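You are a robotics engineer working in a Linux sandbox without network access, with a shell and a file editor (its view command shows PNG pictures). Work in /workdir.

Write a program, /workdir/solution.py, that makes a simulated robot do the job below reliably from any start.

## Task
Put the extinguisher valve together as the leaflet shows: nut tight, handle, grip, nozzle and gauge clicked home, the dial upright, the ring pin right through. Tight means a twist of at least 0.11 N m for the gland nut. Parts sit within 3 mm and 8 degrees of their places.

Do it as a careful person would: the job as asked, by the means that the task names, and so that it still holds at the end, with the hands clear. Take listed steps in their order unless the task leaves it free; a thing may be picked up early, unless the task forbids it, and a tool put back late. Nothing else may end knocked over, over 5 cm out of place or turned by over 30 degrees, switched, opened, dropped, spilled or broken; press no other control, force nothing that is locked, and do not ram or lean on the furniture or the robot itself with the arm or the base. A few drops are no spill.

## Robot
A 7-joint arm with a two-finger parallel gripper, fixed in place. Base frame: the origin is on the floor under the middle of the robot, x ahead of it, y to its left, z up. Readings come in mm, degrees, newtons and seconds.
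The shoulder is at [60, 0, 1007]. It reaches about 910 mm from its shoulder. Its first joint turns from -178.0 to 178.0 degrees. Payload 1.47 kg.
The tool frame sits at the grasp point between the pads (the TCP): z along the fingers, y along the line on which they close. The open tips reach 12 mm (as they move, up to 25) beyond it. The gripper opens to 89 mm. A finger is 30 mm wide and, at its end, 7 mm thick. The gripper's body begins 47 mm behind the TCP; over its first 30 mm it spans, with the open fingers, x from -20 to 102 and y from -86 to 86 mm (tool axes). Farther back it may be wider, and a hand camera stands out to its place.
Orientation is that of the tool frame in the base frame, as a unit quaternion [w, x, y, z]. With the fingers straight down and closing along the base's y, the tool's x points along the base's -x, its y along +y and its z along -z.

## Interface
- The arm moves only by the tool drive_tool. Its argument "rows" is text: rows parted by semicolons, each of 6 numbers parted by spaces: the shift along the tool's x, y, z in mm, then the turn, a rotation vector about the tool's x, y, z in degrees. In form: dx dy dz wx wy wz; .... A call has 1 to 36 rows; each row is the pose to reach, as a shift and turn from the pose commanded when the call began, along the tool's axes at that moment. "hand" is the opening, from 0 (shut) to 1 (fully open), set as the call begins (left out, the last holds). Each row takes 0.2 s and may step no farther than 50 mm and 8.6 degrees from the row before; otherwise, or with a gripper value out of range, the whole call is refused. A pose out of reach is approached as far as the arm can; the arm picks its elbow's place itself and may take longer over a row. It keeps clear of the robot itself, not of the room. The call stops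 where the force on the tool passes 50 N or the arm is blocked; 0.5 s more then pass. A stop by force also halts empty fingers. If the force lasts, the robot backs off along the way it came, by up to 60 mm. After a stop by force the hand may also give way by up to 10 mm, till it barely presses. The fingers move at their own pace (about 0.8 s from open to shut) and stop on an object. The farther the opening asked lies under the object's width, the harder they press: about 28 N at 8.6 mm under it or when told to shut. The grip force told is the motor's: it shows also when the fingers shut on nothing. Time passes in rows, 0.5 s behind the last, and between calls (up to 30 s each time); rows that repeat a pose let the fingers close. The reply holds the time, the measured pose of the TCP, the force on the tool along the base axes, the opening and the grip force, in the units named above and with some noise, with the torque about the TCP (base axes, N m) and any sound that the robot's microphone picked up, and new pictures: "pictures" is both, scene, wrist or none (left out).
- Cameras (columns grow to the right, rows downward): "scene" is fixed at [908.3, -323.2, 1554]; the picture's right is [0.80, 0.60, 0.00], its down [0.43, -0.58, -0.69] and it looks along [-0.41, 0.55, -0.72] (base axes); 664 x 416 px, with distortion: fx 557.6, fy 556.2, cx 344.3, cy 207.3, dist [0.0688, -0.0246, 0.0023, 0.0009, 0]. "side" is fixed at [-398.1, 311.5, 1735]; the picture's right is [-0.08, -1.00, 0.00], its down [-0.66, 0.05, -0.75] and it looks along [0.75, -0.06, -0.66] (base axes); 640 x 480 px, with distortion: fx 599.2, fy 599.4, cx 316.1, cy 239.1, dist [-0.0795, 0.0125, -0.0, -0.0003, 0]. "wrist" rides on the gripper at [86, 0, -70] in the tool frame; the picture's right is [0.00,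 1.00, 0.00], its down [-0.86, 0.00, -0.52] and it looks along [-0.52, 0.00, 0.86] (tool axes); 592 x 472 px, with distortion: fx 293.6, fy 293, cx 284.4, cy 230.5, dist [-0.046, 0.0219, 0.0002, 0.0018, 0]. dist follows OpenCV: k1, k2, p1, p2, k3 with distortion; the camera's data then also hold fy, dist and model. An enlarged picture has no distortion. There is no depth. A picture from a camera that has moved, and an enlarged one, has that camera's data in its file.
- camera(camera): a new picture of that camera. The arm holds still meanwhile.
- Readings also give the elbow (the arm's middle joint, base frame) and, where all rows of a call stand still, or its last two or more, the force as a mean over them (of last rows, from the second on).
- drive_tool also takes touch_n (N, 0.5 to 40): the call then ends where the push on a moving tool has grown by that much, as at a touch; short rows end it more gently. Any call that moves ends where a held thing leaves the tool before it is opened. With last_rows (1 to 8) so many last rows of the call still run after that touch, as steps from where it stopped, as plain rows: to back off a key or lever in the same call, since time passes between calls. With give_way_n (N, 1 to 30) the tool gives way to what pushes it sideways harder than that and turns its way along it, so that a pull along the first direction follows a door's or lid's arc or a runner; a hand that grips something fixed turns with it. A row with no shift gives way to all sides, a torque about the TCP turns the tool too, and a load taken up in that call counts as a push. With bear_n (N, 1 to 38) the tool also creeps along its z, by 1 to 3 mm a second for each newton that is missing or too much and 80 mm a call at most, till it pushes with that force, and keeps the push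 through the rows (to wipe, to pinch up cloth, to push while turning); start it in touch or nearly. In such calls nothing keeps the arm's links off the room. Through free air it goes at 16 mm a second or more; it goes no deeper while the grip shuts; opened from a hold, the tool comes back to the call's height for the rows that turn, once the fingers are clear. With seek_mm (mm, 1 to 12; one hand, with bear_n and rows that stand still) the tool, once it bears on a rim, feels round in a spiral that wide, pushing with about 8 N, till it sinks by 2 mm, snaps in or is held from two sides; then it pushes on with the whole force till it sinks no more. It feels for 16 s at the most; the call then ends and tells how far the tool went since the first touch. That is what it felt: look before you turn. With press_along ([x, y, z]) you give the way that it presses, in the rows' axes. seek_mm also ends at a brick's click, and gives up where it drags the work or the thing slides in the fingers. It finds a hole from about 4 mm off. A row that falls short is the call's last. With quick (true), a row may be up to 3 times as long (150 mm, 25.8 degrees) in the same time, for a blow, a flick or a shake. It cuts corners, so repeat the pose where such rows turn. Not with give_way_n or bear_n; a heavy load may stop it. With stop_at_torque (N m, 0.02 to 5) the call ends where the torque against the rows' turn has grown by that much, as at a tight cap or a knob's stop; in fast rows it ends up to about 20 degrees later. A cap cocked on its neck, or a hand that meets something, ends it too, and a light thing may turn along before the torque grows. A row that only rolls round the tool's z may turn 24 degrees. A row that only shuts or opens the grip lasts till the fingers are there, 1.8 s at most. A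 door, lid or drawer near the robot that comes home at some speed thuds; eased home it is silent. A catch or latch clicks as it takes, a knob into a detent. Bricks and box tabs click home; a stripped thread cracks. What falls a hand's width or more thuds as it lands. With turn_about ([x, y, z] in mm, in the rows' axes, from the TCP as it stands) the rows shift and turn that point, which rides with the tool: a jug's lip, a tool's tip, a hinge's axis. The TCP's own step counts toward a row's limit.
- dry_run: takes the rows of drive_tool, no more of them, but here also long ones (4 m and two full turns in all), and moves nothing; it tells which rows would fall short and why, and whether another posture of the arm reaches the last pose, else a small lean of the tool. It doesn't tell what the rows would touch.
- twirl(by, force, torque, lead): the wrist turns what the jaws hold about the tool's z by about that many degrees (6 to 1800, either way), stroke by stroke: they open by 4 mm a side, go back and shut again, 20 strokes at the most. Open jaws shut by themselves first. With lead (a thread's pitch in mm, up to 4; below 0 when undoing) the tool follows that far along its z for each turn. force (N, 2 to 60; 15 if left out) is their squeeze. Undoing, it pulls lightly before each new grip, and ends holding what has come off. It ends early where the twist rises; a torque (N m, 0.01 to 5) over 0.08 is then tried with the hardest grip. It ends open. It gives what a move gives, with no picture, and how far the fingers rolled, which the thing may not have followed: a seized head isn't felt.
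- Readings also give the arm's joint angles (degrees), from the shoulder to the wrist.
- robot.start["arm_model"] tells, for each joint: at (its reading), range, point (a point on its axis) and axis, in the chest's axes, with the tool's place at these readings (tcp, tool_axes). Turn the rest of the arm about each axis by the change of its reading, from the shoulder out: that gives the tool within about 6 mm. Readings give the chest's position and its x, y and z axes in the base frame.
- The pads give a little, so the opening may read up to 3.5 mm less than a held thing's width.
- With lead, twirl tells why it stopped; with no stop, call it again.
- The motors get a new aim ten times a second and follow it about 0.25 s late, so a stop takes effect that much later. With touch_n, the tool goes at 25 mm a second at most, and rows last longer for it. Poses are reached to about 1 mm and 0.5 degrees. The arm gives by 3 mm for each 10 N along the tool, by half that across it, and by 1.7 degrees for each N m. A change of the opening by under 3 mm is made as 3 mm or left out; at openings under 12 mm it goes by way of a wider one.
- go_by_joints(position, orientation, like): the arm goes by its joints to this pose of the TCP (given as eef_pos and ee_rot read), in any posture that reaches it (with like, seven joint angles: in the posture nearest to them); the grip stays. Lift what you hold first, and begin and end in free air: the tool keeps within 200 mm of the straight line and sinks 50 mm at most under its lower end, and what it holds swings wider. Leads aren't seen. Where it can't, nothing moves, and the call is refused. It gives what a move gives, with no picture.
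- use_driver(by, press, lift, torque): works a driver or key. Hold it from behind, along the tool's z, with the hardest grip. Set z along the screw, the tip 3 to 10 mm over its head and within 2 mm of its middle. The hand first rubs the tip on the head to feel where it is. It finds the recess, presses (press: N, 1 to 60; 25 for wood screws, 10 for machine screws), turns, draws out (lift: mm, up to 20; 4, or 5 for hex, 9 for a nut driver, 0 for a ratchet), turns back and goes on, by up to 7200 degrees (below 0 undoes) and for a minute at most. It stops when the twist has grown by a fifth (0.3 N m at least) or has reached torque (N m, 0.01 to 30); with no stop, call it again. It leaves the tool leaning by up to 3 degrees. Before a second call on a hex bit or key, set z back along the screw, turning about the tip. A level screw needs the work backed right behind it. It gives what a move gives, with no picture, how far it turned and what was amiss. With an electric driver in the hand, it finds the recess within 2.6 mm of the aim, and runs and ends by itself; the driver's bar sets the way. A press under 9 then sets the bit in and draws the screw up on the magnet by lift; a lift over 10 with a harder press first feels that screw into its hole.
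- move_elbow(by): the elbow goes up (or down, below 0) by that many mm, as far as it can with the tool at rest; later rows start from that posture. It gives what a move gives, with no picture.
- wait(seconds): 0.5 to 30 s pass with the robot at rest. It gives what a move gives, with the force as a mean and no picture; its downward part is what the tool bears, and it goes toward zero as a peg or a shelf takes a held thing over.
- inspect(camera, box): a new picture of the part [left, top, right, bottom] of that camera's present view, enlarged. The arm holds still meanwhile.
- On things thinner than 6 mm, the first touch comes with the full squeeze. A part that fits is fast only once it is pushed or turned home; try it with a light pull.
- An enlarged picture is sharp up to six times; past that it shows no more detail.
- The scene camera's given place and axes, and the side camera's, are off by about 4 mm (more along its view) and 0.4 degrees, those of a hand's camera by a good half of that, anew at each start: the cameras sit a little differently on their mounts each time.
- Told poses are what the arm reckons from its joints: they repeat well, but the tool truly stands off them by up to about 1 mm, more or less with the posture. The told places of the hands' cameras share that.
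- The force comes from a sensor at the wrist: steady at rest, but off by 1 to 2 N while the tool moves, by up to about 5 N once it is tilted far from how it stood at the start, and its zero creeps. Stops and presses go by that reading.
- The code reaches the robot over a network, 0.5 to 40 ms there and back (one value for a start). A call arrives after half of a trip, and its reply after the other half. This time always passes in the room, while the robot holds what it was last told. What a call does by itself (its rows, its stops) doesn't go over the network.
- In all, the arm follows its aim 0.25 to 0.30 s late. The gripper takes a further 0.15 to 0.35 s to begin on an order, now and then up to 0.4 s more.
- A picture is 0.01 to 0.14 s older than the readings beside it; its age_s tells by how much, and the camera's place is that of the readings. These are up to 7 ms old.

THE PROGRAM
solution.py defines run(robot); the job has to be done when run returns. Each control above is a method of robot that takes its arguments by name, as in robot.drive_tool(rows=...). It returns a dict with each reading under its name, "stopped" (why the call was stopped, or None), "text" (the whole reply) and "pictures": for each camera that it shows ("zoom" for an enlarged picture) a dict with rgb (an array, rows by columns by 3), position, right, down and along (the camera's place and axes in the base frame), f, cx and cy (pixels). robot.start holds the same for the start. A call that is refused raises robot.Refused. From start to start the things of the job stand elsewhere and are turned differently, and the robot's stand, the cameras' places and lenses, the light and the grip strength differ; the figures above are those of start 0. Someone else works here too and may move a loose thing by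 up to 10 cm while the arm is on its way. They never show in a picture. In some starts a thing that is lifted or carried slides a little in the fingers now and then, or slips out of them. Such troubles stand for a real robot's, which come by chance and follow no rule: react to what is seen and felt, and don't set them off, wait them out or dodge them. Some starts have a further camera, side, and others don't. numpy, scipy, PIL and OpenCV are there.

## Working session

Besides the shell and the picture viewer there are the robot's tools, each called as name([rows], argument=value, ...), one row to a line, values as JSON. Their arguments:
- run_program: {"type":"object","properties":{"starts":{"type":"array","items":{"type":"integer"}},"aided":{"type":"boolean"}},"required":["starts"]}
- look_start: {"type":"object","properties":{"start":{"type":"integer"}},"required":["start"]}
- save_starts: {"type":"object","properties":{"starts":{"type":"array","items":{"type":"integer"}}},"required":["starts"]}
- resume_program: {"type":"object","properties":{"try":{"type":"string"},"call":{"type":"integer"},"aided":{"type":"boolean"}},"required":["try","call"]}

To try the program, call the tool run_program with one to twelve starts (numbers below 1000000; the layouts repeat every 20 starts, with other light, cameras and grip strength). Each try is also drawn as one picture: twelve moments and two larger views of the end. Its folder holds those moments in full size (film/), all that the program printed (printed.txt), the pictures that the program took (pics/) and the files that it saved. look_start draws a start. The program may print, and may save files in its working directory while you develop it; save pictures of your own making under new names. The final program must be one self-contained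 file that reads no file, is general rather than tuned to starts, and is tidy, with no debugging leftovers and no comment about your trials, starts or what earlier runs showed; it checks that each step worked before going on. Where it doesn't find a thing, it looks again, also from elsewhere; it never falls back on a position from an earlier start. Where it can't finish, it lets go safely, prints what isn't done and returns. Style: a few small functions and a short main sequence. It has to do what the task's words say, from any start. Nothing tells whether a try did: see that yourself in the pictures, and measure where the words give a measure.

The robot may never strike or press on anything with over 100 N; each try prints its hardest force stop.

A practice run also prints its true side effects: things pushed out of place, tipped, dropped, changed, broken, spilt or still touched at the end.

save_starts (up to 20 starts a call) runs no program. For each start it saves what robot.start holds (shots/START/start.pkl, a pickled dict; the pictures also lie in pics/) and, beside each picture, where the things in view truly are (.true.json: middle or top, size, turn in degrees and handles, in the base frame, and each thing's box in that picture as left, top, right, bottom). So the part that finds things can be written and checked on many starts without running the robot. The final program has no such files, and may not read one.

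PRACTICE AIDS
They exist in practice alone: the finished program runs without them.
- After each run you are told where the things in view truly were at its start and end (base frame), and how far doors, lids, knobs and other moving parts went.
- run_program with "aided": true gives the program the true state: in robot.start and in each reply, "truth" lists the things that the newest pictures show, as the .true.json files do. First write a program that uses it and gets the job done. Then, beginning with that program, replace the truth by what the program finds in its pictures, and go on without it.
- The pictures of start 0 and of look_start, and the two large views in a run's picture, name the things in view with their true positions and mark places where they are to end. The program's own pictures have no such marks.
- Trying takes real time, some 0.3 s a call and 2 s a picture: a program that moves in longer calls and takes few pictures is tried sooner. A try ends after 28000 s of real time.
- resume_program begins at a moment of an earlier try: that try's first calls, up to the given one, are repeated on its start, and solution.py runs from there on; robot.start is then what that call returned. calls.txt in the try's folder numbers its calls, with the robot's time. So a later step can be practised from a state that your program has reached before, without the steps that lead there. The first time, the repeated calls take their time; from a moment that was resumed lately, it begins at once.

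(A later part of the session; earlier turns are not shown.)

```bash
cd /workdir && cat src/1_geometry.py src/2_models.py
```

```text
"""Assemble the extinguisher valve in the leaflet's order.

Every thing is a small solid model, found by matching its edges in pictures of the wrist camera.
Grasps are chosen by checking the hand against those models and against the arm's reach.
Lengths are in mm, angles in degrees, poses are 4 x 4 matrices in the robot's base frame.
"""
from contextlib import suppress
from copy import copy
from dataclasses import dataclass, replace
from functools import cached_property, lru_cache
from itertools import chain, product

import cv2
import numpy as np
from scipy.linalg import block_diag
from scipy.optimize import linear_sum_assignment
from scipy.spatial import ConvexHull
from scipy.spatial.transform import Rotation

X, Y, Z = np.eye(3)
SAME = np.eye(4)
COLOURS = ("blue", "red", "green", "gold", "dark", "bright", "wood")


class Trouble(Exception):
    """A step did not work out."""


class Refusal(Trouble):
    """The robot would not make a move."""


class Lost(Trouble):
    """Trying the step again would not help."""


# ---------------------------------------------------------------- poses

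def norm(v):
    return np.sqrt(np.square(v).sum(-1))


def unit(v):
    return np.asarray(v, float) / (norm(v)[..., None] + 1e-12)


def pose(R=np.eye(3), p=(0, 0, 0)):
    T = np.eye(4)
    T[:3, :3], T[:3, 3] = R, p
    return T


def shift(v):
    return pose(p=v)


def nudge(d):
    """Pose from a shift and a rotation vector."""
    return pose(Rotation.from_rotvec(d[3:], degrees=True).as_matrix(), d[:3])


def twist(T):
    """Shift and rotation vector of a pose."""
    return np.r_[T[:3, 3], Rotation.from_matrix(T[:3, :3]).as_rotvec(degrees=True)]


def turn(axis, angle):
    return nudge(np.r_[0, 0, 0, unit(axis) * angle])


def frame(z, x, p=(0, 0, 0)):
    z = unit(z)
    y = unit(np.cross(z, x))
    return pose(np.column_stack([np.cross(y, z), y, z]), p)


def inv(T):
    return pose(T[:3, :3].T, -T[:3, :3].T @ T[:3, 3])


def apply(T, points):
    return np.asarray(points) @ T[:3, :3].T + T[:3, 3]


def heading(azimuth, elevation=0):
    a, e = np.radians([azimuth, elevation])
    return np.array([np.cos(a) * np.cos(e), np.sin(a) * np.cos(e), np.sin(e)])


def angle(a, b):
    return np.degrees(np.arccos(np.clip(np.dot(unit(a), unit(b)), -1, 1)))


def spins(step, end=360):
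    return [turn(Z, a) for a in np.arange(0, end, step)]


def around(axis, count):
    F = frame(axis, np.eye(3)[np.argmin(np.abs(axis))])
    a = (np.arange(count) + .5) * 2 * np.pi / count
    return np.outer(np.cos(a), F[:3, 0]) + np.outer(np.sin(a), F[:3, 1])


def grid(xs, ys, z=0.):
    return np.array([(x, y, z) for x in xs for y in ys], float)


# ---------------------------------------------------------------- solid models

def rect(x0, x1, y0, y1, bevel=0):
    if not bevel:
        return [(x0, y0), (x1, y0), (x1, y1), (x0, y1)]
    return [(x0 + bevel, y0), (x1 - bevel, y0), (x1, y0 + bevel), (x1, y1 - bevel),
            (x1 - bevel, y1), (x0 + bevel, y1), (x0, y1 - bevel), (x0, y0 + bevel)]


class Shape:
    """Convex solids with the edges and colours that a camera sees of them."""

    def __init__(self, pitch=1.5):
        self.pitch = pitch
        self.edges = np.zeros((0, 8))      # point, tangent, radius of a round outline, its slope
        self.cloud = np.zeros((0, 3))
        self.solids = []
        self.painted, self.colours = np.zeros((0, 3)), np.zeros(0, int)

    def add(self, points, tangent, radius=0., slope=0.):
        for side in (1, -1) if np.any(radius) else (1,):
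            one = side * np.ones(len(points))
            rows = np.column_stack([points, np.broadcast_to(tangent, points.shape), one * radius, one * slope])
            self.edges = np.vstack([self.edges, rows])

    def line(self, a, b, r0=0., r1=0.):
        a, b = np.array(a, float), np.array(b, float)
        count = int(norm(b - a) / self.pitch)
        t = (np.arange(count) + .5) / max(count, 1)
        self.add(a + np.outer(t, b - a), unit(b - a), r0 + t * (r1 - r0), (r1 - r0) / norm(b - a))
        return self

    def path(self, *points):
            self.line(a, b)
        return self

    def circle(self, centre, axis, radius, tube=0.):
        out = around(axis, max(12, int(2 * np.pi * radius / self.pitch)))
        self.add(centre + radius * out, np.cross(axis, out), tube)
        if tube:
            self.cloud = np.vstack([self.cloud] + [centre + radius * out + tube * d for d in (out, axis, -axis)])
        return self

    def solid(self, foot, top):
        planes = ConvexHull(np.vstack([foot, top])).equations
        self.solids.append(planes[np.unique(planes.round(3), axis=0, return_index=True)[1]])
        ends = [(c, np.roll(c, 1, 0)) for c in (foot, top)] + [(foot, top)]
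        lines = [np.linspace(a, b, int(norm(b - a) / (2.5 * self.pitch)) + 1, endpoint=False)
                 for starts, stops in ends for a, b in zip(starts, stops)]
        self.cloud = np.vstack([self.cloud, (foot + top).mean(0) / 2] + lines)

    def prism(self, outline, low, high, axis=2):
        foot, top = (np.insert(np.array(outline, float), axis, v, axis=1) for v in (low, high))
        self.solid(foot, top)
        self.path(*foot, foot[0]).path(*top, top[0])
        for a, b in zip(foot, top):
            self.line(a, b)
        return self

    def cone(self, z0, r0, z1, r1, rims=(0, 1), origin=(0, 0, 0), axis=Z):
        ends = [(origin + axis * z0, r0), (origin + axis * z1, r1)]
        self.solid(*(c + r * around(axis, 14) for c, r in ends))
        self.line(ends[0][0], ends[1][0], r0, r1)
        for i in rims:
            self.circle(ends[i][0], axis, ends[i][1])
        return self

    def paint(self, colour, points):
        self.painted = np.vstack([self.painted, points])
        self.colours = np.r_[self.colours, [COLOURS.index(colour)] * len(points)]
        return self

    @cached_property
    def planes(self):
        most = max(map(len, self.solids))
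        return np.array([np.resize(s, (most, 4)) for s in self.solids], np.float32).transpose(1, 0, 2)

    @cached_property
    def middle(self):
        return (self.cloud.min(0) + self.cloud.max(0)) / 2

    @cached_property
    def radius(self):
        return norm(self.cloud - self.middle).max()

    def heights(self, points):
        """Height of each point over each face: faces x solids x points."""
        return self.planes[..., :3] @ points.T.astype(np.float32) + self.planes[..., 3:]

    def contains(self, points):
        return self.heights(points).max(0).min(0) < 0

    def distances(self, points, moves, within):
        """Least distance to the points, up to `within`, after each of some moves of them all."""
        reach = within + norm(moves).max()
        heights = self.heights(points[norm(points - self.middle) < self.radius + reach])
        solids, near = np.nonzero(heights.max(0) < reach)
        rises = self.planes[..., :3] @ moves.T.astype(np.float32)
        return (heights[:, solids, near, None] + rises[:, solids]).max(0).min(0, initial=within)

    def hides(self, points, eye, shrink):
        start = self.heights(points) + shrink
        rate = self.heights(eye[None]) + shrink - start
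        t = -start / np.where(np.abs(rate) < 1e-6, 1e-6, rate)
        enter = np.maximum(np.where(rate < 0, t, 0).max(0), 0)
        return (enter < np.where(rate >= 0, t, 1 - 18 / norm(eye - points)).min(0)).any(0)

    def outline(self, eye, most):
        edges = self.edges[np.linspace(0, len(self.edges) - 1, min(most, len(self.edges))).astype(int)]
        side = unit(np.cross(edges[:, 3:6], eye - edges[:, :3]))
        return edges[:, :3] + edges[:, 6:7] * side, edges[:, 3:6] + edges[:, 7:8] * side


def bottom(shape, T):
    return (shape.cloud @ T[2, :3]).min() + T[2, 3]


def foremost(shape, T, way):
    """The middle of what stands out farthest in a direction on a placed shape."""
    cloud = apply(T, shape.cloud)
    return cloud[cloud @ way > (cloud @ way).max() - 1].mean(0)


def clearances(shape, T, moves, others, within):
    """Least gap, up to `within`, between other placed shapes and a placed shape after each of some moves."""
    gaps = np.full(len(moves), float(within))
    for other, U in others:
        D = inv(U) @ T
        if norm(apply(D, shape.middle) - other.middle) < shape.radius + other.radius + within + norm(moves).max():
            gaps = np.minimum(gaps, other.distances(apply(D, shape.cloud), moves @ U[:3, :3], within))
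            gaps = np.minimum(gaps, shape.distances(apply(inv(D), other.cloud), -moves @ T[:3, :3], within))
    return gaps


def clearance(shape, T, others, within=30.):
    return clearances(shape, T, np.zeros((1, 3)), others, within)[0]
# ---------------------------------------------------------------- the hand and the things

FULL_OPENING = 89.
CAMERA = frame([-.5177, 0, .8555], Y, [86, 0, -70])


def tip_reach(opening):
    """How far the finger tips stand beyond the TCP: the fingers swing on links."""
    return np.sqrt(55 ** 2 - (opening / 2 - 8.8) ** 2) - 29.6


@lru_cache(None)
def hand_shape(opening, sweep=0):
    """The hand at an opening, with the room that its fingers take to open by `sweep` more."""
    shape, tip = Shape(4), tip_reach(opening)
    inner, outer, elbow = opening / 2, (opening + sweep) / 2, 52 + .385 * (opening + sweep)
    for k in (1, -1):
        shape.prism(rect(k * inner, k * (outer + 7), tip - 20, tip), -15, 15, 0)
        link = [(inner, tip - 20), (outer + 13, tip - 20), (outer + 20, tip - 42),
                (elbow, -38), (elbow, -62), (inner, -62)]
        shape.prism([(k * y, z) for y, z in link], -16, 16, 0)
    shape.pitch = 10
    shape.prism([(-20, -47), (20, -47), (38, -140), (-38, -140)], -52, 52, 1)
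    shape.prism(rect(-62, -25, -130, -85), -20, 20, 1)
    shape.prism([(70, -79), (102, -60), (116, -85), (86, -104)], -18, 18, 1)
    shape.prism([(90, -85), (98, -95), (38, -135), (30, -125)], -6, 6, 1)
    return shape.prism(rect(-50, 50, -50, 50, 29), -290, -140)


def body_shape():
    """The valve body on its jig: x towards the nozzle's port, the gauge's port towards -y."""
    shape = Shape(3).prism(rect(-49.6, 49.6, -39.7, 39.7), 0, 9.8).prism(rect(-71.9, 71.9, -11.9, 11.9), 0, 3.7)
    shape.pitch = 2
    shape.cone(10, 19, 35, 19, [1]).cone(35, 15.5, 45, 15.5, []).prism(rect(-20, 20, -18, 18, 3), 45, 77)
    shape.prism(rect(-15, 15, -14, 14, 1.5), 76, 87.5).cone(87, 11, 98.3, 11, [1]).circle(98.6 * Z, Z, 8.4)
    for axis, face in ((X, 30), (-Y, 28)):
        shape.cone(17, 9.5, face - .3, 9.5, [1], 60 * Z, axis).circle(60 * Z + (face - 1.4) * axis, axis, 4.8)
    shape.paint("blue", grid((-42, -25, 25, 42), (-15, 0, 15, 32), 10)).paint("blue", grid((-54, 54), (-8, 8), 4))
    brass = [(0, -17.5, 72), (19.5, 0, 72), (0, 17.5, 60), (-19.5, 0, 60), (13, 0, 88), (-13, 0, 88)]
    return shape.paint("gold", brass)


def holder_shape():
    """The parts' holder, with a peg at both ends because they are hard to tell apart."""
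    shape = Shape(4).prism(rect(-55, 55, -85, 85, 4), 0, 17.8)
    for k in (1, -1):
        shape.solid(*((30 * k, 60 * k, z) + 4 * around(Z, 8) for z in (17, 25)))
    return shape.paint("dark", grid((-47, 0, 47), (-77, -30, 30, 77), 18))


def leaflet_shape():
    """The leaflet on its stand, from the middle of its lower edge backwards."""
    shape = Shape(10).path((-210, 60, 105), (-210, 0, 0), (210, 0, 0), (210, 60, 105))
    shape.solid(*(np.array([(x, 0, 0), (x, 200, 0), (x, 165, 275), (x, 150, 275)]) for x in (-212, 212)))
    shape.paint("bright", grid(range(-200, 201, 25), (3,), 7))
    return shape.paint("wood", grid(range(-200, 201, 50), (-10,))).paint("wood", grid((-222, 222), (-5, 0, 5)))


def spring_shape():
    shape = Shape(1).cone(.5, 6.9, 23.5, 6.9).circle(.5 * Z, Z, 5.1).circle(23.5 * Z, Z, 5.1)
    shape.paint("bright", [6.9 * d + z * Z for z in (6, 12, 18) for d in around(Z, 10)])
    return shape.paint("bright", [6 * d + z * Z for z in (.5, 23.5) for d in around(Z, 8)])


def stem_shape():
    shape = Shape(1).cone(0, 4, 9, 4, [0]).cone(9, 7.8, 12.4, 7.8).cone(12.4, 7.9, 16, 7.9, [1])
    shape.cone(16, 4, 42.7, 4, []).cone(42.7, 4, 44, 2.8, [1])
    shape.paint("dark", 7.8 * around(Z, 8) + 10.5 * Z)
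    return shape.paint("gold", [4 * d + z * Z for z in (22, 30, 38) for d in around(Z, 8)])


def nut_shape():
    shape = Shape(1.2).cone(0, 13.3, 16, 13.3).circle(16 * Z, Z, 4.9).circle(0 * Z, Z, 10.8)
    rings = (9, 16), (13.3, 5), (13.3, 11), (12, 0)
    return shape.paint("bright", [r * d + z * Z for r, z in rings for d in around(Z, 10)])


def bonnet_shape():
    """A part of the job next door that looks much like the nut."""
    shape = Shape(1.5).cone(0, 15.5, 18, 15.5).circle(18 * Z, Z, 4.2)
    return shape.paint("bright", 10 * around(Z, 8) + 18 * Z)


def handle_shape():
    shape = Shape(2).prism(rect(-20.9, 25, -18.6, 18.6), 0, 11.8).prism(rect(-89, -20.9, .5, 9.8), -9.4, 9.4, 1)
    cheek = [(-20.9, 11.8), (25, 11.8), (25, 48.3), (19.2, 54), (-15.1, 54), (-20.9, 48.3)]
    for k in (1, -1):
        shape.prism(cheek, 15.8 * k, 18.8 * k, 1).circle(np.array([-12, 18.8 * k, 42]), Y, 3)
        shape.paint("dark", [(x, 18.8 * k, z) for x in (-14, 2, 18) for z in (8, 28, 48)])
        shape.paint("dark", [(x, 9.4 * k, 5) for x in range(-84, -25, 11)])
    shape.paint("dark", grid(range(-84, -25, 11), (0,), 10))
    return shape.cone(-16, 3, 16, 3, [], (20, 0, 46.5), Y)


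def grip_shape():
    """The notch's edges count double, since they tell which side is up."""
    core = [(-103, 3), (5, 3), (8.6, 12), (4.7, 15.9), (-35, 15.9), (-104.2, 8.8), (-106.8, 6.2)]
    flank = [(-106.6, 0), (8.4, 0), (8.2, 11), (4.1, 14.6), (-35, 14.6), (-103.6, 7.5), (-106.3, 5.2)]
    shape = Shape(2).prism(core, -12.6, 12.6, 1).prism(flank, -13.9, 13.9, 1)
    for y in (-13.9, 13.9):
        x = 3.6 * np.sign(y)
        shape.path((x, y, 0), (x, -y, 0), (x, y, 0), (x, y, 3), (-x, y, 3), (-x, y, 0))
        shape.paint("red", [(x, y, 5) for x in range(-100, 0, 19)])
    for x in range(-100, 5, 20):
        shape.paint("red", grid((x,), (-9, 9), min(15.8, 19.7 + .1 * x))).paint("red", grid((x,), (-9, 9), 0))
    return shape


def pin_shape():
    """The rod's edges count double, since they alone tell which way the pin points."""
    shape = Shape(1.2).cone(0, 1.9, 45.3, 1.9, []).line(0 * Z, 45.3 * Z, 1.9, 1.9).circle(59.5 * Z, Y, 12.8, 1.5)
    return shape.paint("gold", 12.8 * around(Y, 12) + 59.5 * Z)


def gauge_shape():
    """The dial faces +z, with the green field towards +y."""
    shape = Shape(1.2).cone(0, 3.3, 1.2, 4.5).cone(1.2, 4.5, 9, 4.5, [1])
    shape.cone(9, 13.5, 10.5, 15, [0]).cone(10.5, 15, 23.5, 15).cone(23.5, 15, 25, 13.6, [1])
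    dial = 25 * Z
    shape.path(*(dial + 11.4 * heading(a) for a in np.linspace(20, 160, 19)))
    for a in (20, 66.7, 113.3):
        shape.line(dial + 2.5 * heading(a), dial + 11 * heading(a))
    for colour, a in (("gold", 43), ("green", 90), ("red", 137)):
        shape.paint(colour, [dial + 8 * heading(a - 7), dial + 8 * heading(a + 7)])
    shape.paint("bright", [dial + 7 * heading(a) for a in (230, 270, 310)]).paint("bright", 15 * around(Z, 12) + 17 * Z)
    return shape.paint("gold", [*4.5 * around(Z, 6) + 4 * Z, 0 * Z]).paint("bright", 10 * around(Z, 8) + 9 * Z)


def nozzle_shape():
    shape = Shape(1.2).cone(0, 3.2, 1.2, 4.4, [0]).cone(1.2, 4.4, 9, 4.4, []).cone(9, 8, 19, 8, [0])
    shape.cone(19, 8, 20.8, 6.8, []).cone(20.8, 6.8, 55.2, 11.5, [1]).circle(55.2 * Z, Z, 9.7)
    rings = (8, 14), (8.1, 30), (9.4, 40), (10.8, 50)
    return shape.paint("dark", [r * d + z * Z for r, z in rings for d in around(Z, 7)])


BODY, HOLDER, LEAFLET = body_shape(), holder_shape(), leaflet_shape()
UPRIGHT = Shape(4).cone(10, 19, 45, 19).prism(rect(-20, 30, -28, 18, 5), 45, 77).cone(77, 16, 99, 11)
SOCKETS = grid((-30, 30), (-60, 0, 60))
```

```bash
cd /workdir && cat src/3_vision.py src/4_arm.py
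```

```text
# ---------------------------------------------------------------- pictures

BINS = 8
WOOD = np.array([120, 100, 73])


def ramp(x, zero, one):
    return np.clip((x - zero) / (one - zero), 0, 1)


def told_pose(picture):
    return frame(picture["along"], picture["right"], picture["position"])


class View:
    """An undistorted picture with its camera's pose and whatever of the hand may hide things in it."""

    def __init__(self, picture, mount=SAME, screens=(), wood=WOOD):
        self.rgb, self.f, self.centre = picture["rgb"], picture["f"], np.array([picture["cx"], picture["cy"]])
        if "dist" in picture:
            K = np.array([[self.f, 0, self.centre[0]], [0, self.f, self.centre[1]], [0, 0, 1]])
            self.rgb = cv2.undistort(self.rgb, K, np.array(picture["dist"], float))
        self.told = told_pose(picture)
        self.T = self.told @ mount
        self.screens, self.wood = list(screens), wood
        self.size = np.array(self.rgb.shape[1::-1])
        self.cache = {}

    @property
    def eye(self):
        return self.T[:3, 3]

    @property
    def lens(self):
        return np.array([[self.f, 0, self.centre[0]], [0, self.f, self.centre[1]], [0, 0, 1]]) @ self.T[:3, :3].T

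    def project(self, points):
        local = (points - self.eye) @ self.T[:3, :3]
        return self.centre + self.f * local[..., :2] / np.maximum(local[..., 2:], 1), local[..., 2]

    def covers(self, points, margin=3):
        uv = self.project(points)[0]
        return ((uv > margin) & (uv < self.size - 1 - margin)).all(-1)

    def sees(self, points, others=()):
        seen = self.covers(points)
        for shape, T in [*self.screens, *others]:
            seen[seen] = ~shape.hides(apply(inv(T), points[seen]), apply(inv(T), self.eye), -.7)
        return seen

    @cached_property
    def clear(self):
        """Map of the pixels that no screen takes up."""
        columns, rows = self.size // 8
        pixels = grid(np.arange(columns) + .5, np.arange(rows) + .5, 1) * [*self.size / (columns, rows), 1]
        seen = self.sees(self.eye + 900 * pixels @ np.linalg.inv(self.lens).T).reshape(columns, rows).T
        return cv2.resize(np.uint8(seen), (self.size + 1) // 2, interpolation=cv2.INTER_NEAREST)

    def read(self, image, points):
        """A map's values at the points, and 0 beyond its borders."""
        u, v = np.rint(self.project(points)[0] / 2).astype(int).T
        return image[np.clip(v, 0, image.shape[0] - 1), np.clip(u, 0, image.shape[1] - 1)] * self.covers(points)

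    def on_plane(self, uv, z):
        ray = self.T[:3, :3] @ np.r_[(uv - self.centre) / self.f, 1]
        return self.eye + ray * (z - self.eye[2]) / ray[2]

    def smooth(self, sigma, low=(0, 0), high=(None, None)):
        piece = self.rgb[low[1]:high[1], low[0]:high[0]]
        return cv2.GaussianBlur(np.sqrt(piece + np.float32(8)), (0, 0), max(1, sigma))

    def sample(self, uv, sigma):
        low = np.maximum(uv.min((0, 1)) - 3 * sigma - 3, 0).astype(int)
        image = self.smooth(sigma, low, (uv.max((0, 1)) + 3 * sigma + 4).astype(int))
        return cv2.remap(image, np.float32(uv - low), None, cv2.INTER_LINEAR, borderMode=cv2.BORDER_REPLICATE)

    def colours(self):
        """How much each pixel looks like each of COLOURS, judged against the bench's wood."""
        r, g, b = np.log((self.smooth(1) ** 2 - 6) / np.float32(self.wood + 2)).transpose(2, 0, 1)
        blue, red, gold = ramp(b - r, .72, .92), ramp(r - g, .25, .55), ramp(g - b, .15, .4)
        grey = ramp(b - r, .25, .42) * (1 - blue)
        wood = ramp(b - r, .32, .2) * (1 - red) * (1 - gold)
        dark = np.maximum(grey * ramp(g, -.1, -.35), ramp(g, -.7, -1) * (1 - red) * (1 - blue))
        green = ramp(g - r, .35, .6) * ramp(g - b, -.3, -.1)
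        return [blue, red, green, gold * (1 - red), dark, grey * ramp(g, -.35, -.1), wood]

    def evidence(self, slack):
        """Maps in per cent at half size: how near an edge of each direction lies, then how near each colour."""
        slack = int(np.clip(round(1.5 ** round(np.log(slack) / np.log(1.5))), 2, 17))
        if slack not in self.cache:
            image = self.smooth(slack / 3)
            gx, gy = (cv2.Sobel(image, -1, *d) * max(1, slack / 3) / 8 for d in ((1, 0), (0, 1)))
            strength = ramp(np.sqrt((gx * gx + gy * gy).sum(2)), .05, .25)
            direction = np.arctan2(2 * (gx * gy).sum(2), (gx * gx - gy * gy).sum(2))
            disc = cv2.getStructuringElement(cv2.MORPH_ELLIPSE, (2 * (slack // 2) + 1,) * 2)
            edges = (strength * ramp(np.cos(direction - 2 * np.pi * k / BINS), .5, .9) for k in range(BINS))
            edges = np.array([cv2.GaussianBlur(cv2.dilate(m, disc), (0, 0), slack / 3)[::2, ::2] for m in edges])
            colours = [cv2.dilate(m, disc)[::2, ::2] for m in self.colours()]
            self.cache[slack] = np.int8(100 * np.concatenate([edges - .5 * np.roll(edges, BINS // 2, 0), colours]))
        return self.cache[slack]


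def visible_edges(shape, T, view, most=2000):
    """Points of the edges that the shape turns to the camera, and the edges' normals in the picture."""
    eye = apply(inv(T), view.eye)
    points, tangents = shape.outline(eye, most)
    front = ~shape.hides(points, eye, .3)
    points, tangents = apply(T, points[front]), tangents[front] @ T[:3, :3].T
    uv, depth = view.project(points)
    along = view.project(points + tangents)[0] - uv
    keep = norm(along) * depth / view.f > .25
    return points[keep], unit(along[keep])[:, ::-1] * [1, -1]


def match_edges(shape, T, view, reach, others):
    """For each visible edge point: its place, its plane's normal, the way to the picture's edge and its strength."""
    points, normals = visible_edges(shape, T, view)
    seen = view.sees(points, others)
    points, normals = points[seen], normals[seen]
    if not len(points):
        return points, points, np.zeros(0), np.zeros(0)
    uv, depth = view.project(points)
    scale = view.f / np.median(depth)
    step = max(reach * scale, 2.5) / 8
    line = uv[:, None] + step * np.arange(-10, 11)[:, None] * normals[:, None]
    aside = max(1.5, .35 * scale) * normals[:, None, ::-1] * [1, -1]
    profile = view.sample(np.vstack([line - aside, line, line + aside]), .7 * step).reshape(3, -1, 21, 3).mean(0)
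    slope = norm(profile[:, 2:] - profile[:, :-2]) * max(1, .7 * step) / (2 * step)
    before, here, after = slope[:, :-2], slope[:, 1:-1], slope[:, 2:]
    peaks = (here > before) & (here >= after)
    best = (peaks * np.sqrt(here) * np.exp(-.7 * (np.arange(-8, 9) / 8) ** 2)).argmax(1)
    a, b, c, found = (v[np.arange(len(best)), best] for v in (before, here, after, peaks))
    offset = step * (best - 8 + np.clip(.5 * (a - c) / np.minimum(a - 2 * b + c, -1e-6), -.5, .5))
    planes = np.column_stack([normals, -(normals * (uv - view.centre)).sum(1) / view.f]) @ view.T[:3, :3].T
    return points, planes, offset * depth / view.f, found * ramp(b, .04, .24)


def motion_rows(points, planes, F):
    """How the points move along the plane normals under small shifts and turns of frame F."""
    n = planes @ F[:3, :3]
    return np.hstack([n, np.radians(np.cross(apply(inv(F), points), n))])


def fit(shape, T, views, play, others=(), axes=None, reaches=(2.5, 1.7, 1.2, .8, .5, .5), mount_play=None,
        tolerance=.4):
    """Refine a pose by its edges; `play` is its uncertainty along and about `axes` (else the base's, at its middle).

    Each of several views may be a little off by itself. With `mount_play` their common camera mount is refined too.
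    Returns the pose and the share of edges found.
    """
    F = shift(apply(T, shape.middle)) if axes is None else axes
    plays = np.r_[play, mount_play or [0] * 6, [.7 * (len(views) > 1)] * 2 * len(views)]
    prior = np.diag(.5 / np.maximum(plays, 1e-3)) ** 2
    start, moved, x = T, [copy(v) for v in views], np.zeros(len(plays))
    for reach in reaches:
        matches = [match_edges(shape, T, v, reach, others) for v in moved]
        cameras = [-motion_rows(*m[:2], v.T) for m, v in zip(matches, moved)]
        J = np.hstack([np.vstack([motion_rows(*m[:2], F) for m in matches]), np.vstack(cameras),
                       block_diag(*(rows[:, :2] for rows in cameras))])
        offset, strength = (np.concatenate([m[i] for m in matches]) for i in (2, 3))
        share = np.concatenate([np.full(len(m[2]), 16 / max(len(m[2]), 40)) for m in matches])
        step = np.zeros(len(x))
        for _ in range(6):
            weight = share * strength / (1 + ((offset - J @ step) / (reach / 3)) ** 2)
            step = np.linalg.solve(J.T * weight @ J + prior, J.T @ (weight * offset) - prior @ x)
        x += step
        T = F @ nudge(x[:6]) @ inv(F) @ start
        for view, given, own in zip(moved, views, x[12:].reshape(-1, 2)):
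            view.T = given.T @ nudge(x[6:12]) @ shift([*own, 0])
    for view in views if mount_play else ():
        view.T = view.T @ nudge(x[6:12])
    return T, (strength * (np.abs(offset - J @ step) < tolerance)).sum() / max(len(offset), 20)


def edge_marks(shape, T, view):
    """Edge points of a placed shape, and the evidence map in which each should score."""
    points, normals = visible_edges(shape, T, view, 150)
    return points, np.round(np.arctan2(normals[:, 1], normals[:, 0]) * BINS / np.pi).astype(int) % BINS


def colour_marks(shape, T, view):
    """Painted points of a placed shape and their maps. Bright metal mirrors the bench except near its top."""
    points, bright = apply(T, shape.painted), shape.colours == COLOURS.index("bright")
    mirroring = bright & (points[:, 2] < points[bright, 2].max(initial=-np.inf) - 4)
    front = ~shape.hides(shape.painted, apply(inv(T), view.eye), .6) & ~mirroring
    return points[front], BINS + shape.colours[front]


def support(marks, shape, T, spots, views, slack):
    """How well the views bear out the marks of the shape at pose T, shifted to each of some close-lying spots."""
    middle, total, weight = spots.mean(0), np.zeros(len(spots)), np.zeros(len(spots))
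    for view in views:
        points, kinds = marks(shape, shift(middle) @ T, view)
        if len(points):
            maps = view.evidence(slack * view.f / norm(middle + T[:3, 3] - view.eye))
            rays, moves = (np.float32(view.lens @ p.T) for p in (points - view.eye, spots - middle))
            u, v, w = rays[:, None] + moves[..., None]
            u, v = u / (2 * w), v / (2 * w)
            inside = cv2.remap(view.clear, u, v, cv2.INTER_NEAREST)
            stacked = maps.reshape(-1, maps.shape[2])
            values = cv2.remap(stacked, u, v + np.float32(kinds * maps.shape[1]), cv2.INTER_NEAREST)
            total += (values * inside).mean(1) / 100
            weight += inside.mean(1)
    return total / np.maximum(weight + .03, .8)


def matched(shape, T, views, play, others=(), axes=None, slack=2.4):
    """A pose fitted to the views, and how well its edges and colours then agree with them."""
    T, edges = fit(shape, T, views, play, others, axes, tolerance=slack / 4)
    colours = support(colour_marks, shape, pose(T[:3, :3]), T[None, :3, 3], views, slack / 2)[0]
    return T, .65 * edges + .35 * colours * ramp(edges, .1, .4)


def best_match(shape, starts, views, play, others=(), axes=None):
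    """The best match from several starting poses. That from the first stands unless another is clearly better."""
    matches = [matched(shape, T, views, play, others, axes) for T in starts]
    return max(matches, key=lambda match: match[1] + .06 * (match is matches[0]))


def scores(shape, T, spots, views, slack):
    """Edges and colours together; the edges are tried only where the colours fit."""
    marks = support(colour_marks, shape, T, spots, views, slack) / 3
    likely = marks > .15
    if likely.any():
        marks[likely] += support(edge_marks, shape, T, spots[likely], views, slack) * 2 / 3
    return marks


def search(shape, poses, spots, views, slack, count=6):
    """The best few distinct placements among the poses shifted to the spots, as (score, pose)."""
    if not len(spots):
        return []
    found = []
    tiles = np.unique(np.floor((spots[:, :2] - spots[:, :2].min(0)) / 80), axis=0, return_inverse=True)[1].ravel()
    for near in (spots[tiles == tile] for tile in range(tiles.max() + 1)):
        tops = near + 15 * Z
        askance = [angle(tops.mean(0) - v.eye, v.T[:3, 2]) - 40 * v.read(v.clear, tops).mean() for v in views]
        facing = [views[i] for i in np.argsort(askance, kind="stable")]
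        for T in poses:
            marks = scores(shape, T, near, facing[:3 + int(shape.radius > 200)], slack)
            found += [(marks[i], shift(near[i]) @ T) for i in np.argsort(-marks)[:6] if marks[i] > .3]
    best = []
    for mark, T in sorted(found, key=lambda f: -f[0]):
        if all(norm(apply(T, shape.middle) - apply(U, shape.middle)) > 15 for _, U in best):
            best.append((mark, T))
            if len(best) == count:
                break
    return best


# ---------------------------------------------------------------- the arm

class Chain:
    """The arm's kinematics, for many postures at once."""

    def __init__(self, start):
        model, chest = start["arm_model"], pose(np.array(start["chest axes"]).T, start["chest position"])
        self.zero, (self.low, self.high) = np.array(model["at"]), np.array(model["range"]).T
        self.points, self.axes = apply(chest, model["point"]), unit(model["axis"]) @ chest[:3, :3].T
        self.tool = chest @ pose(np.array(model["tool_axes"]).T, model["tcp"])
        self.shoulder = self.points[0]

    def forward(self, q):
        """Tool poses, and a point and the direction of each joint's axis."""
        T, (points, axes) = np.tile(SAME, (len(q), 1, 1)), np.zeros((2, len(q), 7, 3))
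        turns = Rotation.from_rotvec(((q - self.zero)[..., None] * self.axes).reshape(-1, 3), degrees=True)
        for i, R in enumerate(turns.as_matrix().reshape(-1, 7, 3, 3).swapaxes(0, 1)):
            axes[:, i], points[:, i] = T[:, :3, :3] @ self.axes[i], T[:, :3, :3] @ self.points[i] + T[:, :3, 3]
            T[:, :3, :3] = T[:, :3, :3] @ R
            T[:, :3, 3] = points[:, i] - T[:, :3, :3] @ self.points[i]
        return T @ self.tool, points, axes

    def solve(self, goals, q, rounds=30, wrap=False):
        """Postures near q that reach the goals, and whether each does."""
        goals, q = np.array(goals), np.array(np.broadcast_to(q, (len(goals), 7)), float)
        for _ in range(rounds):
            T, points, axes = self.forward(q)
            off = Rotation.from_matrix(goals[:, :3, :3] @ T[:, :3, :3].swapaxes(1, 2)).as_rotvec()
            error = np.hstack([(goals[:, :3, 3] - T[:, :3, 3]) / 300, off])
            J = np.concatenate([np.cross(axes, T[:, None, :3, 3] - points) / 300, axes], 2)
            step = np.degrees(J @ np.linalg.solve(J.swapaxes(1, 2) @ J + 1e-3 * np.eye(6), error[..., None]))[..., 0]
            q += step * np.minimum(1, 25 / (np.abs(step).max(1, keepdims=True) + 1e-9))
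            if wrap:
                q[:, 6] = (q[:, 6] + 180) % 360 - 180
            q = np.clip(q, self.low, self.high)
        return q, np.abs(error).max(1) < 2e-3

    def strain(self, q, table):
        """Cost of postures: infinite at the joints' ends, with a flipped wrist, a low arm or near the column."""
        T, points, _ = self.forward(q)
        room = np.minimum(q - self.low, self.high - q).min(1)
        hand = [T[:, :3, 3], points[:, 4], T[:, :3, :3] @ CAMERA[:3, 3] + T[:, :3, 3], T[:, :3, 3] - 260 * T[:, :3, 2]]
        column = np.min([norm((p - self.shoulder)[:, :2]) for p in hand], 0)
        cost = (q[:, 2] / 70) ** 2 + (q[:, 4] / 120) ** 2 + 2 * ramp(room, 35, 12) + 2 * ramp(q[:, 3], 65, 35)
        cost += 2.5 * ramp(q[:, 5], 25, 3) + 4 * ramp(np.abs(q[:, 0]), 100, 135)
        high = (points[:, 3, 2] > self.shoulder[2]) & (points[:, 4:, 2].min(1) > table + 85)
        good = high & (room > 12) & (q[:, 3] > 35) & (q[:, 3] < 166) & (q[:, 5] > 3) & (column > 165)
        return np.where(good, cost + 2 * ramp(column, 240, 165), np.inf)

    def postures(self, goals, table):
        """The easiest posture for each goal, and its strain."""
        goals = np.array(goals)
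        wrist = goals[:, :3, 3] - 250 * goals[:, :3, 2] - self.shoulder
        seeds = np.array([(0, 15, 0, 100, 0, 60, 0), (0, 15, 0, 100, 70, 50, -90), (0, 15, 0, 100, -70, 50, 90)], float)
        seeds = seeds[:, None].repeat(len(goals), 1)
        seeds[..., 0] = np.degrees(np.arctan2(wrist[:, 1], wrist[:, 0]))
        q, reached = self.solve(np.tile(goals, (len(seeds), 1, 1)), seeds.reshape(-1, 7), wrap=True)
        strain = np.where(reached, self.strain(q, table), np.inf).reshape(len(seeds), -1)
        best = strain.argmin(0), np.arange(len(goals))
        return q.reshape(seeds.shape)[best], strain[best]


class Arm:
    """The robot's controls in terms of base-frame poses."""

    def __init__(self, robot):
        self.robot, self.reading, self.chain = robot, robot.start, Chain(robot.start)
        self.aim, self.mount, self.wood, self.clicked = self.T, SAME, WOOD, False

    @property
    def T(self):
        return pose(Rotation.from_quat(np.roll(self.reading["ee_rot"], -1)).as_matrix(), self.reading["eef_pos"])

    @property
    def q(self):
        return np.array(self.reading["joint angles"])

    @property
    def opening(self):
        return self.reading["gripper_width"]

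    @property
    def force(self):
        return np.array(self.reading.get("mean force", self.reading["force"]))

    def call(self, control, **arguments):
        try:
            reply = getattr(self.robot, control)(**arguments)
        except self.robot.Refused as refusal:
            raise Refusal(f"{control} was refused: {refusal}") from None
        heard = str(reply.get("heard"))
        self.clicked = (self.clicked or "snap" in heard) and "pop" not in heard
        if "gripper_width" in reply:
            self.reading = reply
        return reply

    def line(self, T, step=40., rest=0, opening=None, **options):
        """Go straight to T in rows of at most `step`, then stand for `rest` rows. True if nothing stopped it."""
        way = twist(inv(self.aim) @ T)
        count = max(1, int(np.ceil(max(norm(way[:3]) / step, norm(way[3:]) / min(8, step)))))
        if count + rest > 36:
            halfway = self.aim @ nudge(way / 2)
            return self.line(halfway, step, 0, opening, **options) and self.line(T, step, rest, **options)
        rows = ";".join(" ".join(f"{v:.3f}" for v in way * min(1, (i + 1) / count)) for i in range(count + rest))
        if opening is not None:
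            options["hand"] = float(np.clip(opening / FULL_OPENING, 0, 1))
        stopped = self.call("drive_tool", rows=rows, **options)["stopped"]
        self.aim = self.T if stopped else T
        return not stopped

    def home_in(self, T):
        """Go straight to T and take out half of what the arm then lacks of it; the rest is scatter."""
        self.line(T, 15, 1)
        lack = twist(inv(self.T) @ T)
        if np.abs(lack).max() > .5:
            self.line(self.aim @ nudge(lack / 2), 15, 1)

    def advance(self, way, length, **guard):
        """Go so far along a direction from where the arm aims. Returns how much of it was left."""
        start = self.T[:3, 3]
        self.line(shift(length * way) @ self.aim, 3 if guard else 15, 1, **guard)
        return length - (self.T[:3, 3] - start) @ way

    def lower(self, length):
        """Go down to a light touch, twice over because the sensor's noise can feign one. Returns the length left."""
        return self.advance(-Z, self.advance(-Z, length, touch_n=2.5), touch_n=2.5)

    def seek(self, way):
        """Bear lightly along a direction and feel round for an opening."""
        along, still = (way @ self.T[:3, :3]).tolist(), ";".join(["0 0 0 0 0 0"] * 3)
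        if not self.call("drive_tool", rows=still, bear_n=8, seek_mm=4, press_along=along)["stopped"]:
            self.aim = self.T
            self.advance(way, 4, touch_n=1)
        self.aim = self.T

    def probe(self, way):
        """Touch at a few spots close round the present one, and end before the one that lies deepest."""
        touches = [self.T]
        for aside in 1.2 * around(way, 5):
            self.line(shift(aside - 2.5 * way) @ touches[0], 15, 1)
            self.advance(way, 6, touch_n=2)
            touches.append(self.T)
        self.line(shift(-2.5 * way) @ max(touches, key=lambda T: T[:3, 3] @ way), 15, 1)

    def press(self, way, length, most, idle):
        """Push on up to a click, a length or a force over `idle`, giving way to side loads. Returns the force."""
        start = self.T[:3, 3]
        for _ in range(25):
            load, gone = self.force - idle, self.T[:3, 3] - start
            if self.clicked or -load @ way > most or gone @ way > length:
                break
            aside = .2 * load - .7 * gone
            if not self.line(shift(2.5 * way + aside - aside @ way * way) @ self.aim, rest=2):
                break
        self.line(self.T)
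        return -load @ way

    def fingers(self, opening):
        self.line(self.aim, opening=opening)

    def glide(self, T, **guard):
        if not self.line(T, 30, **guard) or norm(self.T[:3, 3] - T[:3, 3]) > 5:
            self.aim = self.T
            raise Trouble("the hand was held up on its way")

    def swing(self, way, q):
        """Go by the joints to the last pose of a way, in posture q; if refused, follow the way in straight moves."""
        position, orientation = way[-1][:3, 3], np.roll(Rotation.from_matrix(way[-1][:3, :3]).as_quat(), 1)
        try:
            self.call("go_by_joints", position=position.tolist(), orientation=orientation.tolist(), like=q.tolist())
            self.aim = self.T
        except Refusal:
            for T in way[2::3]:
                self.glide(T, touch_n=10)

    def picture(self, point, radius):
        """An enlarged picture of the wrist camera that takes in a ball about the point."""
        lens, local = self.robot.start["pictures"]["wrist"], apply(inv(self.T @ CAMERA @ self.mount), point)
        size = np.array(lens["rgb"].shape[1::-1])
        half = size * np.clip(lens["f"] * radius / max(local[2], 1) / size[1], 1 / 12, .49)
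        middle = np.clip([lens["cx"], lens["cy"]] + lens["f"] * local[:2] / max(local[2], 1), half, size - half)
        reply = self.call("inspect", camera="wrist", box=[int(v) for v in np.r_[middle - half, middle + half]])
        return View(reply["pictures"]["zoom"], self.mount, [(hand_shape(round(self.opening)), self.T)], self.wood)
```

```bash
cd /workdir && cat src/5_parts.py src/6_cell.py
```

```text
# ---------------------------------------------------------------- the parts

@dataclass(eq=False)
class Holds:
    """Holds on a part that share the direction of the hand."""
    grasp: np.ndarray       # the tool's pose in the part's frame
    shifts: np.ndarray      # from there to each hold, along the tool's axes
    costs: np.ndarray
    width: float
    seats: bool             # firm enough to put the part home with

    def fitted(self, shape):
        """Those of the holds in which nothing but the pads touches the part."""
        hand = hand_shape(self.width + 1.5)
        free = clearances(hand, self.grasp, self.shifts @ self.grasp[:3, :3].T, [(shape, SAME)], 1) > 0
        return replace(self, shifts=self.shifts[free], costs=self.costs[free])


def pinches(patch, close, ahead, width, leans, least, seats=True, cost=0.):
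    """Holds whose pads cover at least that share of a patch of the part's middle plane.

    To seat a part, the covered piece should be centred on the line of push, which runs through the patch's middle.
    """
    groups = []
    for lean, side in product(leans, (1, -1)):
        z = apply(turn(close, lean), ahead)
        F = frame(z, side * np.cross(close, z), np.mean(patch, 0))
        x, _, depth = apply(inv(F), patch).T
        dx, dz = grid(range(-20, 21, 2), np.arange(depth.min() + 1, depth.max() + 6, 1.5)).T[:2, :, None]
        cover = ramp(15 - np.abs(x - dx), .5, 4) * ramp(dz - depth, 0, 4) * (dz - depth < 28)
        centres = cover @ patch / (cover.sum(1, keepdims=True) + 1e-6)
        off_pad, off_push = apply(inv(F), centres)[:, 0] - dx[:, 0], (centres - np.mean(patch, 0))[:, 0]
        costs = cost + 3 * (1 - cover.mean(1)) + (lean / 45) ** 2 + (off_pad / 20) ** 2 + seats * (off_push / 5) ** 2
        firm = cover.mean(1) >= least
        groups.append(Holds(F @ shift(-tip_reach(width) * Z), (dx * X + dz * Z)[firm], costs[firm], width, seats))
    return [group for group in groups if len(group.costs)]


def axis_patch(low, high):
    return np.outer(np.linspace(low, high, 12), Z)


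@dataclass(eq=False)
class Part:
    name: str
    shape: Shape
    rests: list             # the ways in which it can lie, handiest first
    symmetries: list
    holds: list = ()
    seat: np.ndarray = None     # where the hand brings it, in the valve's frame
    way: np.ndarray = None      # the direction in which it goes there
    lead: float = 0.            # the length of that way
    touch: float = 8.           # the force at which it counts as caught on that way
    entered: float = 3.     # how much of the way may then be left if it is rightly in
    sunk: float = None      # its height when it stands in the holder
    settles: float = 0.     # how far it goes on from there
    clicks: bool = False
    stopovers: list = None      # the ways in which to set it down, if not its rests
    headings: int = 0       # in how many directions to try it when looking for it
    wobble: float = .5      # how far it may swing towards a pad
    pose: np.ndarray = None
    plan: object = None
    seating: object = None      # the last plan that led to its seat
    placed: bool = False        # it is at its seat, if not yet home
    pushes: int = 0         # how often it was pushed or turned there since
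    secured: bool = False       # it has clicked, is tight or was felt to be all the way in
    home: bool = False
    guesses: tuple = ()

    def __post_init__(self):
        self.stopovers, self.headings = self.stopovers or self.rests, self.headings or max(16, int(self.shape.radius))
        self.rests = [shift(-self.landmark(R)[1] * [1, 1, 0] - bottom(self.shape, R) * Z) @ R for R in self.rests]
        self.holds = [group for group in (group.fitted(self.shape) for group in self.holds) if len(group.costs)]

    def landmark(self, T):
        """The main colour, and a point of it that lies high up and near the middle."""
        main = np.bincount(self.shape.colours).argmax()
        points = apply(T, self.shape.painted[self.shape.colours == main])
        merit = points[:, 2] - .2 * norm((points - points.mean(0))[:, :2])
        return COLOURS[main], points[np.argmax(merit.round(2))]

    def placements(self, rest, count):
        """A rest at so many turns about the upright, unless they are all alike."""
        return [rest] if len(self.symmetries) > 2 and abs(rest[2, 2]) > .99 else [S @ rest for S in spins(360 / count)]


BONNET = Part("bonnet", bonnet_shape(), [SAME], spins(90))
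ROUND, ON_SIDES = spins(15), [turn(X, 90), turn(X, -90)]
FROM_FRONT = pose(np.column_stack([X, Z, -Y]))
STEEP, FLAT = (0, 15, 30, 38, 45, 52, 60), (60, 70, 80, 90, 105, 120, 135, 150)      # leans of the hand
EITHER_WAY = sorted({k * lean for lean in STEEP for k in (1, -1)})


def tipped(by):
    return turn(Y, by)


def spring():
    holds = pinches(axis_patch(13, 23.5), Y, -Z, 14, STEEP, .25)
    holds += pinches(axis_patch(4, 20), Y, -Z, 14, (80, 90), .3, False)
    holds += pinches(2.5 * around(Z, 6) + 12 * Z, Z, X, 24, (0,), .6, False, 2)
    symmetries = ROUND + [shift(24 * Z) @ tipped(180) @ S for S in ROUND]
    return Part("spring", spring_shape(), [SAME, tipped(90)], symmetries, holds,
                seat=shift(94.5 * Z), way=-Z, lead=16, touch=3, sunk=17.8, settles=30.5)


def stem():
    holds = pinches(axis_patch(27, 42), Y, -Z, 8, STEEP, .15)
    holds += pinches(axis_patch(10, 16), Y, -Z, 15.8, (80, 90, 100), .5, False)
    return Part("stem", stem_shape(), [SAME, tipped(98)], ROUND, holds,
                seat=shift(79 * Z), way=-Z, lead=28, touch=4, sunk=8.8)


def gland_nut():
    holds = pinches(axis_patch(3, 15.5), Y, -Z, 27, STEEP, .4)
    holds += pinches(axis_patch(.5, 15.5), Y, -Z, 27, FLAT, .15, False)
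    return Part("gland nut", nut_shape(), [SAME, tipped(90), tipped(180)], ROUND, holds,
                seat=shift(94.2 * Z), way=-Z, lead=36, touch=4, settles=5, stopovers=[SAME, tipped(90)])


def handle():
    holds = pinches([(x, 0, z) for x in (-6, 2, 10) for z in range(28, 51, 4)], Y, -Z, 37.6, EITHER_WAY, .6)
    holds += pinches([(x, 0, z) for x in (-6, 2, 10) for z in range(4, 51, 8)], Y, -X, 37.6, EITHER_WAY, .25, False, 2)
    for k in (1, -1):
        lever = grid(range(-56, -35, 4), (0, 3 * k, 6 * k), 5)
        holds += pinches(lever, Z, -k * Y, 9.3, (-40, -20, 0, 20, 40), .6, False, 2)
    for k, (z, leans) in product((1, -1), ((24, (35, 42, 48, 54, 70, 90)), (3, (110, 125, 135, 145)))):
        holds += pinches(axis_patch(z, z + 21) + (2, 17.3 * k, 0), X, -Z, 45.7, -k * np.array(leans), .4, False)
    lying = [SAME, *ON_SIDES, tipped(211), tipped(180), tipped(90)]
    return Part("handle", handle_shape(), lying + [tipped(-5.7) @ S for S in ON_SIDES], [SAME], holds,
                seat=shift(77 * Z), way=-Z, lead=54, touch=6, entered=5, clicks=True, stopovers=lying)


def grip():
    holds = pinches([(x, 0, z) for x in range(-32, -7, 2) for z in (11.5, 13.5, 15.5)], Y, -Z, 27.8, EITHER_WAY, .2)
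    holds += pinches([(x, 0, z) for x in range(-8, 8, 4) for z in (4, 8, 12)], Y, -X, 27.8, EITHER_WAY, .3, False, 2)
    for k in (1, -1):
        holds += pinches(grid(range(-38, -13, 4), (7 * k, 11 * k), 8), Z, -k * Y, 15.8, (-30, 0, 30), .4, False, 2)
    stopovers = [SAME, turn(X, 42), turn(X, -42), tipped(-65), *ON_SIDES, tipped(185.8)]
    return Part("grip", grip_shape(), [SAME, tipped(185.8), *ON_SIDES], [SAME], holds,
                seat=shift([20, 0, 124]), way=-Z, lead=16, touch=6, entered=4.5, clicks=True, stopovers=stopovers)


def ring_pin():
    ring = 59.5 * Z
    holds = pinches(ring + 12.8 * around(Y, 20), Y, -Z, 4, EITHER_WAY, .4)
    holds += [g for k in (1, -1) for g in pinches([ring + 2 * k * Y], X, k * Y, 28.6, (-15, 0, 15), .9, cost=2)]
    holds += [g for k in (1, -1) for g in pinches([ring], X, k * Y, 28.6, (0,), .2, False, 2)]
    return Part("ring pin", pin_shape(), [turn(X, 90)], spins(180), holds,
                seat=shift([-11.9, 26, 119]) @ FROM_FRONT, way=Y, lead=51, touch=6, sunk=4.2, headings=90)


def gauge():
    holds = [g for S in ROUND for g in pinches(axis_patch(12, 23), S[:3, 1], -Z, 30, STEEP, .55)]
    holds += [g for S in spins(30) for g in pinches(axis_patch(10.5, 23), S[:3, 1], -Z, 30, FLAT[3:], .2, False)]
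    for d in around(Z, 12):
        holds += pinches(np.outer(range(6, 14), d) + 17 * Z, Z, -d, 16, (0,), .5, False, 2)
    on_rim, aslant = ([tipped(by) @ S for S in spins(90)] for by in (90, 41))
    return Part("gauge", gauge_shape(), [SAME, *on_rim, *aslant, tipped(180)], [SAME], holds,
                seat=shift([0, -19.2, 60]) @ FROM_FRONT, way=Y, lead=17, touch=6, entered=4.5, sunk=8.8, clicks=True,
                stopovers=[SAME, *on_rim])


def nozzle():
    holds = pinches(axis_patch(32, 41), Y, -Z, 19.4, (45, 60, 70, 80, 86, 95), .4)
    holds += pinches(axis_patch(51, 55), Y, -Z, 23, STEEP[2:] + FLAT[1:4], .8, False)
    holds += pinches(axis_patch(10, 19), Y, Z, 16, STEEP[2:] + FLAT[1:4], .3, False)
    holds += pinches(2.5 * around(Z, 6) + 27.6 * Z, Z, X, 55.2, (0,), .6, False, 2)
    return Part("nozzle", nozzle_shape(), [tipped(85.7), tipped(180), SAME], ROUND, holds,
                seat=shift([21, 0, 60]) @ tipped(90), way=-X, lead=17, touch=3, entered=6.8, sunk=8.8, clicks=True,
                wobble=3, stopovers=[tipped(85.7), tipped(180)])


def make_parts():
    """The parts in the leaflet's order."""
    return [spring(), stem(), gland_nut(), handle(), grip(), ring_pin(), gauge(), nozzle()]


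# ---------------------------------------------------------------- moving among the things

BENCH_HEIGHT = 750.


def between(T, U, count):
    way = twist(inv(T) @ U)
    return [T @ nudge(way * k / count) for k in range(1, count + 1)]


class Cell(Arm):
    """The arm together with what is known of the bench around it."""

    def __init__(self, robot):
        self.valve = shift(BENCH_HEIGHT * Z)
        self.fixtures, self.strangers, self.outline, self.parts = [], [], None, make_parts()
        self.held, self.in_hand = None, SAME
        super().__init__(robot)

    def call(self, control, **arguments):
        reply = super().call(control, **arguments)
        if self.held and (self.opening < 1.5 or "left the tool" in str(reply.get("stopped"))):
            part, self.held, self.aim = self.held, None, self.T
            part.pose = None
            raise Trouble(f"the {part.name} slipped out of the fingers")
        return reply

    @property
    def carried(self):
        return self.T @ self.in_hand

    @property
    def table(self):
        return self.valve[2, 3]

    def way(self, part):
        return self.valve[:3, :3] @ part.way

    def from_edge(self, points):
        """How far inside the bench's outline the points lie."""
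        return -(points[..., :2] @ self.outline[:, :2].T + self.outline[:, 2]).max(-1)

    def things(self, *without):
        placed = [(p.shape, p.pose) for p in self.parts if p.pose is not None and p not in (self.held, *without)]
        return self.fixtures + self.strangers + placed

    def screened(self, views):
        """The views, with the valve marked as hiding what lies behind it."""
        for view in views:
            view.screens += [(UPRIGHT, self.valve)] + [(p.shape, p.pose) for p in self.parts if p.home]
        return views

    def moving(self, T):
        return [(hand_shape(round(self.opening)), T)] + ([(self.held.shape, T @ self.in_hand)] if self.held else [])

    def lowest(self, T):
        return min(bottom(*thing) for thing in self.moving(T)) - self.table

    def gap(self, T, within):
        return min(clearance(*thing, self.things(), within) for thing in self.moving(T))

    def raised(self, T, q, height):
        """A pose and posture above T at the given height, drawn in or pushed out as far as the reach needs."""
        rise, inward = height - self.lowest(T), unit((self.chain.shoulder - T[:3, 3]) * [1, 1, 0])
        if rise <= 0:
            return T, q
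        goals = [shift(rise * Z + pull * inward) @ T for pull in (0, 30, -40, 70, -80, 120, 190)]
        postures, reached = self.chain.solve(goals, q)
        least = self.gap(T, 8) - 1.5
        for i in np.argsort(np.isinf(self.chain.strain(postures, self.table)), kind="stable"):
            if reached[i] and all(self.gap(U, 8) > least for U in between(T, goals[i], 8)):
                return goals[i], postures[i]
        return None

    def travel(self, T, q, **guard):
        """Go up, over by the joints and down to pose T in posture q, as low as is safe."""
        self.aim = self.T
        for height in (105, 150, 200, 260, 340):
            start, end = self.raised(self.aim, self.q, height), self.raised(T, q, height)
            if not (start and end):
                continue
            postures = np.linspace(start[1], end[1], 37)
            poses = self.chain.forward(postures)[0]
            least = min(self.gap(start[0], 30) - 8, self.gap(end[0], 30) - 8)
            if all(self.lowest(U) > 85 and self.gap(U, 30) > max(least, 3) for U in poses):
                break
        else:
            raise Trouble("no free way was found")
        if start[0] is not self.aim:
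            self.glide(start[0])
        poses[-1], hop = end[0], 36 // int(np.clip(np.ceil(np.abs(start[1] - end[1])[:6].max() / 70), 1, 4))
        for k in range(hop, 37, hop):
            self.swing(poses[k - hop + 1:k + 1], postures[k])
        if end[0] is not T:
            self.glide(T, **guard)

    def look(self, point, radius, side=0, elevation=55, distance=200, roll=None, subject=None):
        """A picture of the point from about `side` degrees off the direction in which the robot stands."""
        toward = self.chain.shoulder - point
        azimuth = np.degrees(np.arctan2(toward[1], toward[0])) + side
        changes = np.array(list(product((0, -25, 25, -50, 50), (0, -14, 14, 28), range(0, 360, 45))))
        ways = [heading(azimuth + a, min(elevation + e, 88)) for a, e, _ in changes]
        goals = [frame(-way, np.cross(Z, way), point + distance * way) @ turn(Z, spin) @ inv(CAMERA @ self.mount)
                 for way, spin in zip(ways, changes[:, 2])]
        postures, strain = self.chain.postures(goals, self.table)
        cost = strain + (changes[:, 0] / 25) ** 2 + (changes[:, 1] / 18) ** 2 + norm(postures - self.q) / 150
        if roll is not None:
            cost += 6 * (1 - np.cos(np.radians(changes[:, 2] - roll)))
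        for shape, U in self.things(subject) if subject else ():
            cost += 4 * shape.hides(apply(inv(U), point + distance * np.array(ways)), apply(inv(U), point), -4)
        for i in np.argsort(cost)[:np.isfinite(cost).sum()]:
            if self.lowest(goals[i]) > 50 and self.gap(goals[i], 25) >= 25:
                with suppress(Trouble):
                    self.travel(goals[i], postures[i])
                    if self.opening < 80 and clearance(hand_shape(FULL_OPENING), self.T, self.things()) > 8:
                        self.fingers(FULL_OPENING)
                    return self.picture(point, radius)
        if distance > 450:
            raise Trouble("no place to look from was found")
        return self.look(point, radius, side, elevation, distance + 70, roll, subject)
```

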